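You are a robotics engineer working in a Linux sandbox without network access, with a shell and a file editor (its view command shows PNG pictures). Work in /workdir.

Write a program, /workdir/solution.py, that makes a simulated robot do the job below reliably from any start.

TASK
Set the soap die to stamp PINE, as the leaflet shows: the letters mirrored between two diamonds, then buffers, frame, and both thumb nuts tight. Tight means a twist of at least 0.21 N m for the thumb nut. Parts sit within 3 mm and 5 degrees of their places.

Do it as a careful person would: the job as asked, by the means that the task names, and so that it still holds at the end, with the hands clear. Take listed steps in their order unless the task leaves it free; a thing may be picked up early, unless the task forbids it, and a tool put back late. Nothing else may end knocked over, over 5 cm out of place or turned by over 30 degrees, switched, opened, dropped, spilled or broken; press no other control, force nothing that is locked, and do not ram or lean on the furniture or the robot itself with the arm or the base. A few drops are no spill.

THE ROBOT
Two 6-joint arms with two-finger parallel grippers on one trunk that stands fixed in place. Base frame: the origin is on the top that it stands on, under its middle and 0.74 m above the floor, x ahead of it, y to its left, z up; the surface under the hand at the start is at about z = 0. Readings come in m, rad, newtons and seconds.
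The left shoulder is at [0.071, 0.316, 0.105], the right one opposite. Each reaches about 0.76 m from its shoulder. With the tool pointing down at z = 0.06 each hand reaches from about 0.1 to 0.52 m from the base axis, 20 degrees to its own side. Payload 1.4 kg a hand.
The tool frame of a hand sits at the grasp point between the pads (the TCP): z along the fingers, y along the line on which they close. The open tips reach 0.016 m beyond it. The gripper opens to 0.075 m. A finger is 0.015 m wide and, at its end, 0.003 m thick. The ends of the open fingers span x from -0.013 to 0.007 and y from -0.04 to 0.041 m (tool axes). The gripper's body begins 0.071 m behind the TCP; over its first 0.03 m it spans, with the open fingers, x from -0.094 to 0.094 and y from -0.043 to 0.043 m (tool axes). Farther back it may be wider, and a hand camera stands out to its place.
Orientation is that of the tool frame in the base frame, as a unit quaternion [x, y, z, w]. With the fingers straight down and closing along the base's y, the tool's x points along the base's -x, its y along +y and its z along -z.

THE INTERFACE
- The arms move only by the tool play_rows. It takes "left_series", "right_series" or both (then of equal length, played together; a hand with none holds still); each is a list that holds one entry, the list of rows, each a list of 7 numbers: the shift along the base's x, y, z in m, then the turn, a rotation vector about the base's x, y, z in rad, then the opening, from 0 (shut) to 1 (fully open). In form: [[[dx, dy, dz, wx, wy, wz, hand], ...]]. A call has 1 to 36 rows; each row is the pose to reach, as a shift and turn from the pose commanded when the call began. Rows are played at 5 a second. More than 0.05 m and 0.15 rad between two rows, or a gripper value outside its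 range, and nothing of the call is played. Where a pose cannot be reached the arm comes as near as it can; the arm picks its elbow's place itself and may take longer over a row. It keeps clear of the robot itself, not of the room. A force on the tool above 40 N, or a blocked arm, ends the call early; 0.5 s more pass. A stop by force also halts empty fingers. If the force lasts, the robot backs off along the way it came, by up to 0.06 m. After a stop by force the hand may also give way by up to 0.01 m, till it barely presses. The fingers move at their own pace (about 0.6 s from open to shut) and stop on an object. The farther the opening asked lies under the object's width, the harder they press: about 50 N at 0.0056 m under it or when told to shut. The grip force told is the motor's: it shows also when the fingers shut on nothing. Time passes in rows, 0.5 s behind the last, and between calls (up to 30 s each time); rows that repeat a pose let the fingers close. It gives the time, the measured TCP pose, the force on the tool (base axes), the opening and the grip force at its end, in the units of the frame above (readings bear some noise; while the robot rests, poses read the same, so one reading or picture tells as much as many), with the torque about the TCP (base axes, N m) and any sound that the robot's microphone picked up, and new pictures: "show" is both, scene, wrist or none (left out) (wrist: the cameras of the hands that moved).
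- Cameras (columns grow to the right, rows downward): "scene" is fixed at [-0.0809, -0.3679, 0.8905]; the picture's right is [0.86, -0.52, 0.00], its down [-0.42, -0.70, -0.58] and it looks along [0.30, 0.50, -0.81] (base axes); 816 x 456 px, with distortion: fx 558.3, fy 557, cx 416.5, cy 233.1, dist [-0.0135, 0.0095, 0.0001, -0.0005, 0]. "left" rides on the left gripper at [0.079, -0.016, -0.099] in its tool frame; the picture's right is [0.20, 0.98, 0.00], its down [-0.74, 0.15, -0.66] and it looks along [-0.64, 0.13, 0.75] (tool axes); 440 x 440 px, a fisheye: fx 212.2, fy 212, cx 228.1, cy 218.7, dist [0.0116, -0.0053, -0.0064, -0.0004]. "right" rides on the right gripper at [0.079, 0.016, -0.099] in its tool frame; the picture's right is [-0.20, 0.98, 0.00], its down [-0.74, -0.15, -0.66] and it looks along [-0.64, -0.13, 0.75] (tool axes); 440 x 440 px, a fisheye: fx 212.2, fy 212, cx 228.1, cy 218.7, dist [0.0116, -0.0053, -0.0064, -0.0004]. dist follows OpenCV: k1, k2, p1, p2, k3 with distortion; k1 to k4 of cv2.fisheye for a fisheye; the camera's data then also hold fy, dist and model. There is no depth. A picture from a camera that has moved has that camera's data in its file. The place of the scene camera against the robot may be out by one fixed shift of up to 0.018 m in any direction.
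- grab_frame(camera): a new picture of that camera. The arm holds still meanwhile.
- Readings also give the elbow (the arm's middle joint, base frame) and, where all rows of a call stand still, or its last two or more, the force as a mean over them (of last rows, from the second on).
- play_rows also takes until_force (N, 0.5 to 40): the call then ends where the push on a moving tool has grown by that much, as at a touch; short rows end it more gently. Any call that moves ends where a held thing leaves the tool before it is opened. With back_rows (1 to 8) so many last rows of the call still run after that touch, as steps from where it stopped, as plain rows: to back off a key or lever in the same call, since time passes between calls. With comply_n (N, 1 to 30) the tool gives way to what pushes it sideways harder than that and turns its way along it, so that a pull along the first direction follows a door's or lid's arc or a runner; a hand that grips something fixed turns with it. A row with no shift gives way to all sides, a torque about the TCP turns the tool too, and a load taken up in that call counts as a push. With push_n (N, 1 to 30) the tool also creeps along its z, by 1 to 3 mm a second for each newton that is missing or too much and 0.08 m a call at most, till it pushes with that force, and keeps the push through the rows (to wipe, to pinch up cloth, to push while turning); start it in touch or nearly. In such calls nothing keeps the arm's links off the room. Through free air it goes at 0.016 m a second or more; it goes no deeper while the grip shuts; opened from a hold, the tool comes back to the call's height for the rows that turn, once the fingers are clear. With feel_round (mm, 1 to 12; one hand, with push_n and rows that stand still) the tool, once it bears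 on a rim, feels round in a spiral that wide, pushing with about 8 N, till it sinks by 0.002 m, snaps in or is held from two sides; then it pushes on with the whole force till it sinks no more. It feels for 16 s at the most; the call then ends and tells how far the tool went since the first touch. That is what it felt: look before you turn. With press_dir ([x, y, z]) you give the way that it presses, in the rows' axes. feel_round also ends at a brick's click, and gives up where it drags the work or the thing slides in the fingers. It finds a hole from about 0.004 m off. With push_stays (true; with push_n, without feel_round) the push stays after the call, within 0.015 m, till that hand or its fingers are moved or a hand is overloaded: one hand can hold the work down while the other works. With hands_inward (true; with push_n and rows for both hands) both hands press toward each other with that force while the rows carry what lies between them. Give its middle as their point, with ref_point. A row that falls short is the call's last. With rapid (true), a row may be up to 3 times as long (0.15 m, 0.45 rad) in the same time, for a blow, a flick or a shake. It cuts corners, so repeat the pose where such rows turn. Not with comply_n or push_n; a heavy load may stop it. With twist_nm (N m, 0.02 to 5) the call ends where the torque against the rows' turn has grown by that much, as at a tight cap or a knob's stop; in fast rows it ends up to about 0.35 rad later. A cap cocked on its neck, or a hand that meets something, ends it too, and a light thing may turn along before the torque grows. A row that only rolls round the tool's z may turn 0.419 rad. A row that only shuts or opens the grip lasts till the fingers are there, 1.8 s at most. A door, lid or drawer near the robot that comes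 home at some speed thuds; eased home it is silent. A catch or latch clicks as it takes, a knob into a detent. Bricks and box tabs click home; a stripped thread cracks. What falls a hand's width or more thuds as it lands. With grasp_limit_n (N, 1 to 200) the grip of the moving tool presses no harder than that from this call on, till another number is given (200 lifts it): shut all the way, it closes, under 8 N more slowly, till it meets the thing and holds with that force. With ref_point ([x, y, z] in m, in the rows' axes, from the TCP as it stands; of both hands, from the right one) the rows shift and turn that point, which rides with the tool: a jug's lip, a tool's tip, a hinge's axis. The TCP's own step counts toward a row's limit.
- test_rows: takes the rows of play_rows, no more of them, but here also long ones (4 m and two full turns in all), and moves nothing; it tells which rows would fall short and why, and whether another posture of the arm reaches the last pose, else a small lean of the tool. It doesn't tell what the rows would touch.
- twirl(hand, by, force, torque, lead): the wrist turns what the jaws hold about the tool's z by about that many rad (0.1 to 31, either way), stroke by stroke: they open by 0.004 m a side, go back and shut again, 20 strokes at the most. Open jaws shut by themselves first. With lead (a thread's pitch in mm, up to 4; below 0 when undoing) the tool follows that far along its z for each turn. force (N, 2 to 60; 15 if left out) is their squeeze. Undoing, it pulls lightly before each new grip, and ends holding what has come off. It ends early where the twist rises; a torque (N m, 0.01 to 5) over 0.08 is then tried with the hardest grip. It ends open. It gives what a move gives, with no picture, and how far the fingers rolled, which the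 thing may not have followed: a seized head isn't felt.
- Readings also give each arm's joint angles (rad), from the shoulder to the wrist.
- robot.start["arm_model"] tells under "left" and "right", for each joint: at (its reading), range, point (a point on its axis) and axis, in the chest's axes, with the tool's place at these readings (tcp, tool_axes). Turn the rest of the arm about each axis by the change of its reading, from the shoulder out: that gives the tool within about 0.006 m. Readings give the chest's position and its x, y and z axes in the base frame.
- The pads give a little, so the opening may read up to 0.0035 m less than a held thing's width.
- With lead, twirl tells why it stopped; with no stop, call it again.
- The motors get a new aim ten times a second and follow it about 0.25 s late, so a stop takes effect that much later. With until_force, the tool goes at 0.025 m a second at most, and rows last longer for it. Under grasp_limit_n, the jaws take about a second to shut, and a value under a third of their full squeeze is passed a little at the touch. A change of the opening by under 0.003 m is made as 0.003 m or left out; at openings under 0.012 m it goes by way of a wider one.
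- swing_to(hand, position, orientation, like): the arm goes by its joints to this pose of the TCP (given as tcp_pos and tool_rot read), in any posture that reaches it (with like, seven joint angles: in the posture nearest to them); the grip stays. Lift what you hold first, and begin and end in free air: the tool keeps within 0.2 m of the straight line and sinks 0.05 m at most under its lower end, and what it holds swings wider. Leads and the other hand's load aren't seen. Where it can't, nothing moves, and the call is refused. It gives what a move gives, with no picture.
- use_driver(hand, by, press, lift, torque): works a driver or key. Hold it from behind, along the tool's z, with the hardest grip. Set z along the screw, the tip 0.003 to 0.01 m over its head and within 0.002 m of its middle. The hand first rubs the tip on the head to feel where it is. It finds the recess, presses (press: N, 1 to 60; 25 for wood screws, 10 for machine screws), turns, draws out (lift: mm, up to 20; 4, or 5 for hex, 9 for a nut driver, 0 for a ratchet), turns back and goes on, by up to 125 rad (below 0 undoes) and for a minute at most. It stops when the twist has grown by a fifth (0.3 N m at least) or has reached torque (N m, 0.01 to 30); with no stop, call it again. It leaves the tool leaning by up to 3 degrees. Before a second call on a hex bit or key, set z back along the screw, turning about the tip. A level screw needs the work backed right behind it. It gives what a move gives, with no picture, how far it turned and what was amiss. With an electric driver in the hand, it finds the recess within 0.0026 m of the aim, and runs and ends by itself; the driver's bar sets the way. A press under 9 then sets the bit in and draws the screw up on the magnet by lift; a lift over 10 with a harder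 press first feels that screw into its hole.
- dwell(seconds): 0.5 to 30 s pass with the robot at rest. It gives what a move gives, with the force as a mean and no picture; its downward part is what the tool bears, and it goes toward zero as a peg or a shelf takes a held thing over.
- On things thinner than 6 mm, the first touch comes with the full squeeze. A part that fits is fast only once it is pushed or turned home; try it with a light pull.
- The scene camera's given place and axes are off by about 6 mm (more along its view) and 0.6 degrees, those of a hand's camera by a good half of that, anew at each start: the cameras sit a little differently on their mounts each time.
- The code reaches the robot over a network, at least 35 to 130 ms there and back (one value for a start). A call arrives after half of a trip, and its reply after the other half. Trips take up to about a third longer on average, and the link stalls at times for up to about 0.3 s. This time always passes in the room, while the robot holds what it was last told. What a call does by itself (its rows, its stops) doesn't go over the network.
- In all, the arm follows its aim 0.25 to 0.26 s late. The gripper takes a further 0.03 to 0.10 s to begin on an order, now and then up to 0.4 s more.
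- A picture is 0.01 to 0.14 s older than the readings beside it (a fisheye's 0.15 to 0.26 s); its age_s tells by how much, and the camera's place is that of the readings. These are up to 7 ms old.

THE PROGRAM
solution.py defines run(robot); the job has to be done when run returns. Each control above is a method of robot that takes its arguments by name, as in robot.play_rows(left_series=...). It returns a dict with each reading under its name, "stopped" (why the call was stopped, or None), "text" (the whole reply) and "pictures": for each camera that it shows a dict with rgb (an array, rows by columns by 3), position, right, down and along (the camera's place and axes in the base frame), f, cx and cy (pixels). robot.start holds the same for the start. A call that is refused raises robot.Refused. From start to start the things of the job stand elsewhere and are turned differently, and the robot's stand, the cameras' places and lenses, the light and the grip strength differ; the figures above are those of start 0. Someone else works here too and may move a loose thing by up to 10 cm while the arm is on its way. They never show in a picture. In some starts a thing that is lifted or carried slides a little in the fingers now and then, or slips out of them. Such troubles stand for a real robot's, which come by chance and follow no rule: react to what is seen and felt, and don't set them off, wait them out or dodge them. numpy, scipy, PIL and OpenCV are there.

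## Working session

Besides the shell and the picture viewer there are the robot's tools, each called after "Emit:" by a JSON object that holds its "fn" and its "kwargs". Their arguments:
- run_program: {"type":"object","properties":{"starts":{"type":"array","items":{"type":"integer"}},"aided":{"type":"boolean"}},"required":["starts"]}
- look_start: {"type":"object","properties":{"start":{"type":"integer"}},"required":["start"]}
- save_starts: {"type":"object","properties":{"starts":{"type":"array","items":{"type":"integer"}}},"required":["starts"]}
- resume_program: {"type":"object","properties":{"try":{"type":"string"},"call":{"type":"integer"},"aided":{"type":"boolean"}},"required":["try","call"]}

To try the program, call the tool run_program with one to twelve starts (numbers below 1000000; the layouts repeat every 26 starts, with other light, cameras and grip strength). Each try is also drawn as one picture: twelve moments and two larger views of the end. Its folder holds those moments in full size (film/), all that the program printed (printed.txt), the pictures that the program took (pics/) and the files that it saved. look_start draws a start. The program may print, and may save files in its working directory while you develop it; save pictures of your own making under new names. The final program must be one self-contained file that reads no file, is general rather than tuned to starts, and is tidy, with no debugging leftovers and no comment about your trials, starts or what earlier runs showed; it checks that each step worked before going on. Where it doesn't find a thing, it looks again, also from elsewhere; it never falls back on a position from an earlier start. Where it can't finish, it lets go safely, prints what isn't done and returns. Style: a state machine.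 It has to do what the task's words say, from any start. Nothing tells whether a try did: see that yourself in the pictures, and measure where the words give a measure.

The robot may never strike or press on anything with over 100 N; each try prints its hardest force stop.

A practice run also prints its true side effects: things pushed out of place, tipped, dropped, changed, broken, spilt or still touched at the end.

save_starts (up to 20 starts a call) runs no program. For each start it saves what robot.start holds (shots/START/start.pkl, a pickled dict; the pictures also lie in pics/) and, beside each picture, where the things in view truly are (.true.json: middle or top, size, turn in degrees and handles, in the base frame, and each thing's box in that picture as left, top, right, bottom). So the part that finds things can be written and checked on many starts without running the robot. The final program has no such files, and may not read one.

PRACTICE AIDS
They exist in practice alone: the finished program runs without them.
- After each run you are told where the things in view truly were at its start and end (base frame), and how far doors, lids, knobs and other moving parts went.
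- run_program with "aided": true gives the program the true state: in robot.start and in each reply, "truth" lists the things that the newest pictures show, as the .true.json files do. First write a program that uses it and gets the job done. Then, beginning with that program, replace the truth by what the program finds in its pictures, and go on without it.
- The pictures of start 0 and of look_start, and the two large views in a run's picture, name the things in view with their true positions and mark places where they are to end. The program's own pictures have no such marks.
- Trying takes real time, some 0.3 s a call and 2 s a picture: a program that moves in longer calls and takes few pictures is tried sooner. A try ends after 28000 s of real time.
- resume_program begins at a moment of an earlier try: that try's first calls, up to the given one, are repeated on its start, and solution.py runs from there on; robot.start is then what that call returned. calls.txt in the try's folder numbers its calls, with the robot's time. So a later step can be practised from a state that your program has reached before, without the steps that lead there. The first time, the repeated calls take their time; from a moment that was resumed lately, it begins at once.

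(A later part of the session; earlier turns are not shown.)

```bash
cd /workdir && ls && wc -l src/* exp/dev.py exp/common.py
```

```text
__pycache__
build.py
dev0.py
edge0.py
exp
glyph0.py
kin.py
lib.py
mk.sh
pics
pics.py
py
replay.py
rp.py
runs
sheet.py
shots
solution.py
src
start0
tmp
vis0.py
    93 src/10_geometry.py
   136 src/20_arm.py
    91 src/30_view.py
   139 src/40_shapes.py
    78 src/45_fit.py
    93 src/50_calibration.py
   206 src/60_finding.py
   203 src/70_motion.py
   195 src/75_grasps.py
   174 src/80_scene.py
    92 src/85_hands.py
   536 src/90_job.py
    32 exp/dev.py
    50 exp/common.py
  2118 total
```

```bash
cd /workdir && cat src/90_job.py
```

```text
# ---------------------------------------------------------------- the job

POCKET_PITCH, POCKET_DEPTH = 0.026, 0.008
FRAME_BED = DIE_HEIGHT + 2 * BUFFER.half[2]
NUT_BED = FRAME_BED + 2 * FRAME.half[2]
THREAD_LENGTH = 0.009
SEATING_TWIST, TIGHT_TWIST = 0.25, 0.33
MOST_TRIES, MOST_DABS, MOST_TURNS = 10, 12, 12
SURVEY_BEARINGS = ((20, -50), (-10, 0), (-50, 48))
SWEEP = ((0, 0, 0.14, 0, -85), (8, -0.03, 0.09, 0, -45), (-8, 0.04, 0.12, 12, 0), (0, 0, 0.09, 0, 50), (0, 0, 0.13, 0, 90))
BOTH_WAYS_UP = (BLOCKS['I'], BLOCKS['N'], BLOCKS['diamond'], FRAME)


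@dataclass(eq=False)
class Step:
    """A part and its seat: x along the die, the heights of its foot there and where it first meets the die."""
    name: str
    shape: Shape
    x: float
    bed: float
    entry: float
    body: Body = None
    tight: bool = False
    tries: int = 0

    @property
    def rim(self):
        return self.entry - self.bed

    def seat(self, die):
        return die @ flat(self.x, 0, self.bed + self.shape.half[2] - DIE_TOP)

    def takes(self, T, die):
        """Whether a part at this pose is on the seat; a loose nut may be anywhere on its thread."""
        off = step_to(self.seat(die), T)
        if self.shape.round:
            off[3:] = lean(T), 0, 0
        elif self.shape in BOTH_WAYS_UP:
            off[3:] = lean(T), 0, wrap(heading(T) - heading(die), np.pi)
        highest = 2.5 * MM + (THREAD_LENGTH if self.shape is NUT and not self.tight else 0)
        return np.linalg.norm(off[:2]) < 3 * MM and -3 * MM < off[2] < highest and np.linalg.norm(off[3:]) < 6 * DEG


def leaflet_steps(word='PINE'):
    def block(name, pocket):
        return Step(f'{name} in pocket {pocket + 1}', BLOCKS[name], (pocket - 2.5) * POCKET_PITCH,
                    DIE_HEIGHT - POCKET_DEPTH, DIE_HEIGHT)

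    studs = (('left', -STUD_X), ('right', STUD_X))
    return ([block(letter, 4 - k) for k, letter in enumerate(word)] + [block('diamond', k) for k in (0, 5)]
            + [Step(f'{side} buffer', BUFFER, x, DIE_HEIGHT, STUD_TOP) for side, x in studs]
            + [Step('frame', FRAME, 0, FRAME_BED, STUD_TOP)]
            + [Step(f'{side} thumb nut', NUT, x, NUT_BED, STUD_TOP) for side, x in studs])


class Job:
    """A state machine: each state does one thing, checks it, and returns the next state."""

    def __init__(self, robot):
        self.rig = Rig(robot)
        self.scene = Scene(self.rig)
        self.steps = leaflet_steps()
        # Tightening one nut eases the frame under the other, so the first is tried again.
        self.to_tighten = self.steps[-2:] + self.steps[-2:-1]
        self.step = self.steps[0]
        self.ready = self.examined = self.quitting = False
        self.part = self.move = self.carried = self.target = self.turner = self.clue = None
        self.type_heading = self.turns = 0

    def run(self):
        state = self.survey
        while state:
            state = self.advance(state)

    def advance(self, state):
        try:
            return state()
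        except (Setback, self.rig.robot.Refused) as trouble:
            print(f'{self.step.name}: {trouble}')
            self.step.tries += 1
            self.quitting |= self.step.tries >= MOST_TRIES
            return self.recover if self.step.tries < MOST_TRIES + 3 else self.report

    # ---- getting to know the table

    def survey(self):
        rig, scene = self.rig, self.scene
        roll, known = (0, 40, -40)[self.step.tries % 3] * DEG, len(scene.views) if self.step.tries else 0
        for arm in rig.arms:
            arm.grip = FULL_OPENING
        for bearings in SURVEY_BEARINGS:
            rig.follow({arm: route(arm, posture(arm, polar_pose(arm, bearing * DEG, 0.22, 0.18, 10 * DEG, roll)))
                        for arm, bearing in zip(rig.arms, bearings)})
            for arm in rig.arms:
                scene.overview(arm)
        rig.park(rig.arms)
        scene.learn_cameras()
        scene.find_landmarks(scene.views[known:])
        if DIE not in scene.marks:
            raise Setback('the die is not to be seen')
        return self.learn_arms

    def learn_arms(self):
        """Each arm looks at a landmark from several postures, which shows how it is off its readings."""
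        scene = self.scene
        for arm in self.rig.arms:
            marks = sorted(scene.marks.values(), key=lambda mark: arm.radius(mark.place))
            mark = scene.die if scene.nearest_arm(scene.die.place) is arm else marks[0]
            azimuth, radius = arm.azimuth(mark.place), np.clip(arm.radius(mark.place), 0.22, 0.33)
            seen = []
            for turn, out, height, tilt, roll in SWEEP:
                self.rig.go(arm, posture(arm, polar_pose(arm, azimuth + turn * DEG, radius + out, height,
                                                         tilt * DEG, roll * DEG)))
                seen += scene.sight_landmarks(scene.overview(arm))
            if seen.count(mark) < 2 and arm.radius(mark.place) < 0.45:
                del scene.marks[mark.shape]
                raise Setback(f'the {mark.shape.name} is not where it was')
        return self.tie_arms

    def tie_arms(self):
        """The farther arm looks at the landmark that is handiest for both, so that they agree on places."""
        scene, arms = self.scene, self.rig.arms
        mark = min(scene.marks.values(), key=lambda mark: max(arm.radius(mark.place) for arm in arms))
        arm = max(arms, key=lambda arm: arm.radius(mark.place))
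        place = scene.before_leaflet(mark.place)
        for height, roll in ((0.18, -35), (0.14, 35)):
            self.rig.go(arm, viewpoint(arm, place + 0.05 * unit(arm.foot - place), height, roll * DEG))
            scene.find_landmarks([scene.overview(arm)])
        scene.calibrate()
        return self.take_stock

    def take_stock(self):
        scene = self.scene
        if FRAME in scene.marks:
            scene.note(Body(FRAME, scene.marks[FRAME].T))
        scene.find_stands(scene.views)
        if TRAY in scene.marks:
            for roll in (-40, 40):
                scene.scan(self.look_at(scene.home(self.step.shape), 0.13, roll), BLOCKS.values())
        for view in scene.views:
            scene.scan(view, (BUFFER, NUT))
        self.type_heading = next((heading(body.T) for body in scene.loose if body.shape.name in 'EL'), 0)
        self.ready = True
        return self.choose

    def look_at(self, place, height, roll):
        arm = self.scene.nearest_arm(place)
        arm.grip = FULL_OPENING
        self.rig.go(arm, viewpoint(arm, place, height, roll * DEG))
        return self.rig.look(arm)

    # ---- finding the next part

    def choose(self):
        step = next((step for step in self.steps if not step.body), None)
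        if step:
            self.step = step
            return self.locate
        if self.to_tighten:
            self.step = self.to_tighten[0]
            return self.reach_nut
        return self.finish

    def candidates(self):
        return [body for body in self.scene.loose if body.shape is self.step.shape]

    def locate(self):
        if not self.candidates():
            return self.search
        near = (self.step.seat(self.scene.die.T) if self.clue is None else self.clue)[:3, 3]
        self.part = min(self.candidates(), key=lambda body: np.linalg.norm(body.place - near))
        if not self.part.sure:
            return self.examine
        return self.accept if self.step.takes(self.part.T, self.scene.die.T) else self.plan

    def lookouts(self):
        """Places to look at, each with a height and a roll: where the part last was, where it is kept,
        round both, and then all over the table."""
        spots = [None if self.clue is None else self.clue[:3, 3], self.scene.home(self.step.shape)]
        spots = [spot for spot in spots if spot is not None]
        yield from ((spot, height, roll) for spot in spots for height, roll in ((0.17, 0), (0.13, -60), (0.13, 60)))
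        yield from ((spot + np.r_[offset, 0], 0.15, 0) for spot in spots for offset in circle(0.09, corners=4))
        for arm in self.rig.arms:
            for radius, bearings in ((0.2, (30, -15, -60)), (0.36, (-45, -10, 25))):
                for bearing in np.sign(arm.foot[1]) * np.array(bearings) * DEG:
                    yield polar_pose(arm, bearing, radius, 0)[:3, 3], 0.16, (-40, 40)[self.step.tries % 2]

    def search(self):
        scene = self.scene
        for place, height, roll in self.lookouts():
            view = self.look_at(scene.before_leaflet(place), height, roll)
            scene.weed(view)
            scene.find_stands([view])
            scene.scan(view, [self.step.shape])
            if self.candidates():
                self.examined = True
                return self.locate
        scene.phantoms.clear()
        self.step.tries += 2
        raise Setback('the part is not to be seen')

    def examine(self):
        """Looks closely at a part from two sides, to see how it lies."""
        scene, part = self.scene, self.part
        scene.forget(part)
        views = [self.look_at(scene.before_leaflet(part.place), 0.088, roll) for roll in (-45, 45)]
        blockers = [body for body in scene.obstacles() if body.sure]
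        if part.shape.round:
            places = [place for view in views for place in round_places(view, part.shape)]
            place = min(places, key=lambda place: np.linalg.norm(place - part.place), default=part.place)
            found = fit_round(part.shape, place, views, blockers)
        else:
            found = fit_leaning(part.shape, part.T, views, blockers)
        self.last = found
        if found.good(0.5, 60) and (not part.shape.round or any(has_colour(view, part.shape, found.T) for view in views)):
            scene.note(Body(part.shape, found.T))
        if not any(np.linalg.norm(body.place - part.place) < 0.012 for body in self.candidates()):
            scene.phantoms.append(part)
        self.examined = True
        return self.locate

    # ---- picking it up

    def plan(self):
        scene, part = self.scene, self.part
        if part.shape in BOTH_WAYS_UP:
            way = heading(scene.die.T) if part.shape is FRAME else self.type_heading
            if np.cos(heading(part.T) - (way if self.clue is None else heading(self.clue))) < 0:
                part.T = part.T @ flat(yaw=np.pi)
        self.move = self.allowed_move(lambda: plan_move(scene, part, self.step.seat(scene.die.T)))
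        if not self.move:
            self.lose_part()
            raise Setback('there is no way to take the part')
        part.T = self.move.start
        return self.reach

    def allowed_move(self, planner):
        """The first of a planner's moves at whose ends the arm keeps clear of the robot itself."""
        for move in itertools.islice(iter(planner, None), 10):
            self.rig.make_room(move.arm)
            ends = [move.goal] if self.carried else [move.start, move.goal]
            refused = [end @ move.hold for end in ends
                       if not self.rig.allows(move.arm, route(move.arm, posture(move.arm, end @ move.hold)))]
            if not refused:
                return move
            move.arm.barred += refused
        for arm in self.rig.arms:
            arm.barred.clear()

    def lose_part(self):
        self.scene.forget(self.part)
        self.clue = self.part.T

    def sight_part(self, shift_mm, reaches):
        """Sharpens the pose of the part that is to be taken with a new picture."""
        part, view = self.part, self.rig.look(self.move.arm)
        level = lean(part.T) < 3 * DEG
        prior = spread((shift_mm, shift_mm, 0.5), (0.5, 0.5, 4)) if level else spread((shift_mm, shift_mm, 1.5), 3)
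        found = self.last = fit(part.shape, part.T, [view], prior, self.scene.obstacles(without=part), reaches)
        self.off = step_to(part.T, found.T)
        astray = np.linalg.norm(found.T[:3, 3] - part.place) > (0.015 if self.examined else 0.006)
        if astray or not found.good(0.45, 20):
            self.lose_part()
            self.scene.weed(view)
            self.scene.find_stands([view])
            self.scene.scan(view, [part.shape])
            self.examined = True
            raise Setback('the part is not where it was')
        part.T = found.T
        return view

    def reach(self):
        rig, arm, hold = self.rig, self.move.arm, self.move.hold
        arm.grip = min(self.move.width + PICK_SPARE, FULL_OPENING)
        rig.go(arm, climb(arm, posture(arm, self.part.T @ hold), HAND_HULL)[-1])
        self.sight_part(6, (12, 8, 4, 2, 2))
        rig.straight(arm, shifted(self.part.T @ hold, 0.02 * Z), 0.012)
        self.sight_part(2.5, (6, 3, 2))
        rig.straight(arm, self.part.T @ hold)
        rig.settle(arm, self.part.T @ hold, 1.2 * MM, 2)
        if np.linalg.norm(step_to(arm.tool, self.part.T @ hold)[:3]) > 3.5 * MM:
            arm.barred.append(self.part.T @ hold)
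            self.lose_part()
            raise Setback('the fingers do not get round the part')
        return self.grasp

    def grasp(self):
        move, shape = self.move, self.part.shape
        view = self.sight_part(1.5, (4, 2, 2))
        self.lose_part()
        self.rig.set_grip(move.arm, 0, grasp_limit_n=GRIP_FORCE.get(shape, HARDEST_GRIP))
        # The fingers centre the part and square it to their faces; along them it stays as it was seen.
        slack = step_to(inv(move.hold), inv(view.tool) @ self.part.T) * [1, 0, 1, 0, 1, 0]
        carried = Carried(move.arm, shape, move.width, moved(inv(move.hold), slack))
        if not carried.present:
            move.arm.barred.append(view.tool)
            raise Setback('the fingers have missed the part')
        self.carried = carried
        self.rig.lift(move.arm, carried.hull)
        return self.carry

    # ---- bringing it to its place

    def sight_carried(self):
        view = self.rig.look(self.carried.arm)
        self.carried.sight(view)
        return view

    def carry(self):
        move, carried = self.move, self.carried
        self.sight_carried()
        above = shifted(move.goal, (self.step.rim if move.final else 0) * Z) @ inv(carried.T)
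        self.rig.go(move.arm, climb(move.arm, posture(move.arm, above), carried.hull)[-1], carried.hull)
        return self.aim if move.final else self.lay_down

    def lay_down(self):
        """Sets the part on the table, to take it up again in a better way."""
        move, carried, view = self.move, self.carried, self.sight_carried()
        reach = carried.shape.half[:2] + 0.02
        around = apply(upright(move.goal, 0), np.c_[reach * np.mgrid[-1:1:15j, -1:1:15j].reshape(2, -1).T, np.zeros(225)])
        self.taken = np.mean(view.sees(around, [carried.body]) & ~shows_table(view, around))
        if self.taken < 0.25:
            self.rig.follow({move.arm: climb(move.arm, posture(move.arm, shifted(move.goal, 0.008 * Z) @ inv(carried.T)),
                                             carried.hull)[::-1]}, 0.012)
            self.rig.straight(move.arm, shifted(move.goal, -2 * MM * Z) @ inv(carried.T), 0.004)
        if carried.body.place[2] > move.goal[2, 3] + 5 * MM:
            self.scene.clutter.append(Body(carried.shape, move.goal))
            raise Setback('the spot on the table is not free')
        laid = self.release()
        self.clue, self.examined = upright(laid.T, laid.shape.half[2]), True
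        self.scene.note(Body(laid.shape, self.clue, sure=not laid.shape.round or lean(laid.T) < 5 * DEG))
        return self.recover if self.quitting else self.locate

    def release(self):
        carried, body = self.carried, self.carried.body
        self.carried, self.clue = None, body.T
        self.rig.set_grip(carried.arm, carried.width + RELEASE_SPARE)
        self.rig.lift(carried.arm)
        return body

    def sight_seat(self):
        """Finds the tool's pose that puts the held part on its seat, from a view that has both."""
        die = self.scene.die_in(self.sight_carried(), [self.carried.body])
        self.target = die @ inv(self.scene.die.T) @ self.move.goal @ inv(self.carried.T)
        posture(self.move.arm, self.target)

    def aim(self):
        arm = self.move.arm
        self.sight_seat()
        for _ in range(3):
            self.rig.straight(arm, shifted(self.target, (self.step.rim + 0.006) * Z), 0.012)
            self.sight_seat()
            miss = step_to(arm.tool, self.target)
            if np.linalg.norm(miss[:2]) < 2.5 * MM and np.linalg.norm(miss[3:]) < 2 * DEG:
                break
        return self.feel_height if self.carried.slid else self.insert

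    def feel_height(self):
        """Touches the part down beside its seat, which tells how far it has slid out of the fingers."""
        rig, arm, rim = self.rig, self.move.arm, self.step.rim
        beside = shifted(self.target, 0.006 * self.target[:3, 1])
        rig.straight(arm, shifted(beside, (rim + 0.006) * Z))
        rig.straight(arm, shifted(beside, (rim - 0.007) * Z), 0.003)
        self.felt = step_to(beside, arm.tool)[2] - rim
        self.carried.hangs_lower(self.felt)
        rig.straight(arm, shifted(arm.tool, 0.006 * Z))
        self.sight_seat()
        return self.insert

    def insert(self):
        """Dabs the part at its seat, a little elsewhere after each miss, till it sinks in."""
        rig, arm, rim = self.rig, self.move.arm, self.step.rim
        search = Search(self.step.shape, self.move.goal[:3, :3])
        for dab in range(MOST_DABS):
            aim = moved(self.target, search.best())
            rig.settle(arm, shifted(aim, (rim + 2.5 * MM) * Z))
            rig.straight(arm, shifted(aim, (rim - 6.5 * MM) * Z), 0.003)
            off = step_to(self.target, arm.tool)
            self.note_dab(off)
            if off[2] < rim - 3.5 * MM:
                return self.start_thread if self.step.shape is NUT else self.press_home
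            search.missed(off)
            rig.straight(arm, shifted(arm.tool, 3.5 * MM * Z))
            if dab % 2 == 0:
                self.sight_seat()
        raise Setback('the part does not go in')

    def press_home(self):
        """Presses the part down to its seat, jiggling it where it catches on the way."""
        arm = self.move.arm
        home = shifted(self.target, step_to(self.target, arm.tool)[:3] * [0.7, 0.7, 0] - 4 * MM * Z)
        for jiggle in (1.5 * MM, 2.5 * MM, 3.5 * MM, 0):
            self.rig.straight(arm, home, 0.005)
            height = step_to(self.target, arm.tool)[2]
            self.note_dab(step_to(self.target, arm.tool))
            if height < 3.5 * MM:
                self.release()
                return self.check
            ring = np.c_[circle(jiggle, corners=8), np.full(8, height)]
            self.rig.follow({arm: arm.solve(np.array([shifted(home, offset) for offset in ring]))[0]}, 0.002)
        raise Setback('the part does not go home')

    def start_thread(self):
        """Turns the nut back on its stud as far as the arm goes, and then forward under a light push."""
        arm, stud = self.move.arm, (self.target @ self.carried.T)[:3, 3]
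        self.carried, self.clue = None, self.carried.body.T
        turner = Turner(self.rig, arm, stud, shifted(self.target, THREAD_LENGTH * Z))
        if turner.first - 15 * DEG < turner.roll < turner.last + 15 * DEG:
            with contextlib.suppress(Stopped):
                turner.roll_to(turner.first, 0.003)
                turner.roll_to(turner.last, 0.006, twist_nm=0.4)
        turner.open()
        self.rig.lift(arm)
        return self.check

    # ---- checking

    def is_seated(self, step, view):
        """Whether a view shows a step's part on its seat."""
        scene = self.scene
        others = [scene.die] + scene.studs + [body for body in scene.seated if body is not step.body]
        die = scene.die_in(view, [Body(step.shape, step.seat(scene.die.T))])
        guess = shifted(step.seat(die), (THREAD_LENGTH / 2 if step.shape is NUT and not step.tight else 0) * Z)
        prior = spread((1, 1, 4), 2) if step.shape is NUT else spread((2, 2, 1), (1.5, 1.5, 3))
        found = self.last = fit(step.shape, guess, [view], prior, others, (6, 4, 2, 2))
        self.off = step_to(step.seat(die), found.T)
        return found.good(0.45, 25) and step.takes(found.T, die)

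    def confirm(self, step, arm):
        """Looks at a step's seat from where the arm is, and if that is not enough from two more sides."""
        place = step.seat(self.scene.die.T)[:3, 3]
        return (self.is_seated(step, self.rig.look(arm))
                or any(self.is_seated(step, self.look_at(place, 0.11, roll)) for roll in (-50, 50)))

    def check(self):
        if not self.confirm(self.step, self.move.arm):
            raise Setback('the part is not on its seat')
        return self.accept

    def accept(self):
        self.scene.forget(self.part)
        self.step.body = Body(self.step.shape, self.step.seat(self.scene.die.T))
        self.scene.seated.append(self.step.body)
        self.clue, self.examined = None, False
        return self.choose

    # ---- tightening

    def reach_nut(self):
        rig, stud = self.rig, self.step.body.place
        arm = min(rig.arms, key=lambda arm: abs(arm.radius(stud) - 0.26))
        arm.grip = TURNING_OPENING
        rig.go(arm, viewpoint(arm, stud, 0.09))
        stud = self.step.seat(self.scene.die_in(rig.look(arm)))[:3, 3]
        turner = self.turner = Turner(rig, arm, stud, hand_down((*stud[:2], TURNING_HEIGHT), arm.azimuth(stud)))
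        if turner.last - turner.first < 40 * DEG:
            raise Setback('there is no room to turn the nut')
        turner.roll, self.turns = turner.first, 0
        rig.go(arm, posture(arm, turner.tools(turner.roll)))
        return self.tighten if self.step.tight else self.run_down

    def run_down(self):
        """One stroke: the fingers take the nut, turn it as far as the arm goes, let go and turn back."""
        turner = self.turner
        self.turns += (turner.last - turner.first) / (2 * np.pi)
        if self.turns > MOST_TURNS:
            self.step.tries += 3
            raise Setback('the nut does not get tight')
        turner.open()
        turner.roll_to(turner.first)
        turner.shut()
        try:
            turner.roll_to(turner.last, 2 * MM, twist_nm=SEATING_TWIST)
        except Stopped:
            return self.tighten
        return self.run_down

    def tighten(self):
        """Turns the nut on in small steps till the twist, beyond that of the idle wrist, is enough."""
        turner = self.turner
        turner.open()
        turner.roll_to(max(turner.first, turner.roll - 75 * DEG))
        idle = self.idle = np.mean([turner.nudge(2 * DEG) for _ in range(5)][1:])
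        turner.shut()
        self.twists = []
        while turner.roll < turner.last and len(self.twists) < 20:
            self.twists.append(turner.nudge(2 * DEG if not self.twists or self.twists[-1] < TIGHT_TWIST else 0.5 * DEG) - idle)
            if len(self.twists) > 1 and min(self.twists[-2:]) > TIGHT_TWIST:
                turner.open()
                self.rig.lift(turner.arm)
                self.step.tight = True
                return self.check_nut
        return self.run_down

    def check_nut(self):
        if not self.confirm(self.step, self.turner.arm):
            self.step.tight = False
            self.step.tries += 3
            raise Setback('the nut is not down on the frame')
        self.to_tighten.pop(0)
        return self.choose

    # ---- after a setback, and at the end

    def recover(self):
        """Gets the hands up, puts down what they hold, and goes on from there."""
        rig, carried = self.rig, self.carried
        if carried and carried.present:
            rig.lift(carried.arm, carried.hull)
            self.move = self.allowed_move(lambda: plan_put_down(self.scene, carried))
            if not self.move:
                raise Setback('there is no place to put the part down')
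            return self.carry
        if carried:
            self.carried, self.clue = None, carried.body.T
        for arm in rig.arms:
            if arm.grip == 0:
                rig.set_grip(arm, arm.opening + 0.012)
            if lowest(arm, arm.q, HAND_HULL) < TRAVEL_HEIGHT - 0.005:
                rig.lift(arm)
        return self.finish if self.quitting else self.choose if self.ready else self.survey

    def finish(self):
        self.rig.park(self.rig.arms)
        return self.report

    def report(self):
        left = [step.name for step in self.steps if not step.body]
        left += [f'tightening the {step.name}' for step in self.steps[-2:] if not step.tight]
        print('Not done: ' + ', '.join(left) + '.' if left else 'The die is set, and both thumb nuts are tight.')


def run(robot):
    Job(robot).run()
```

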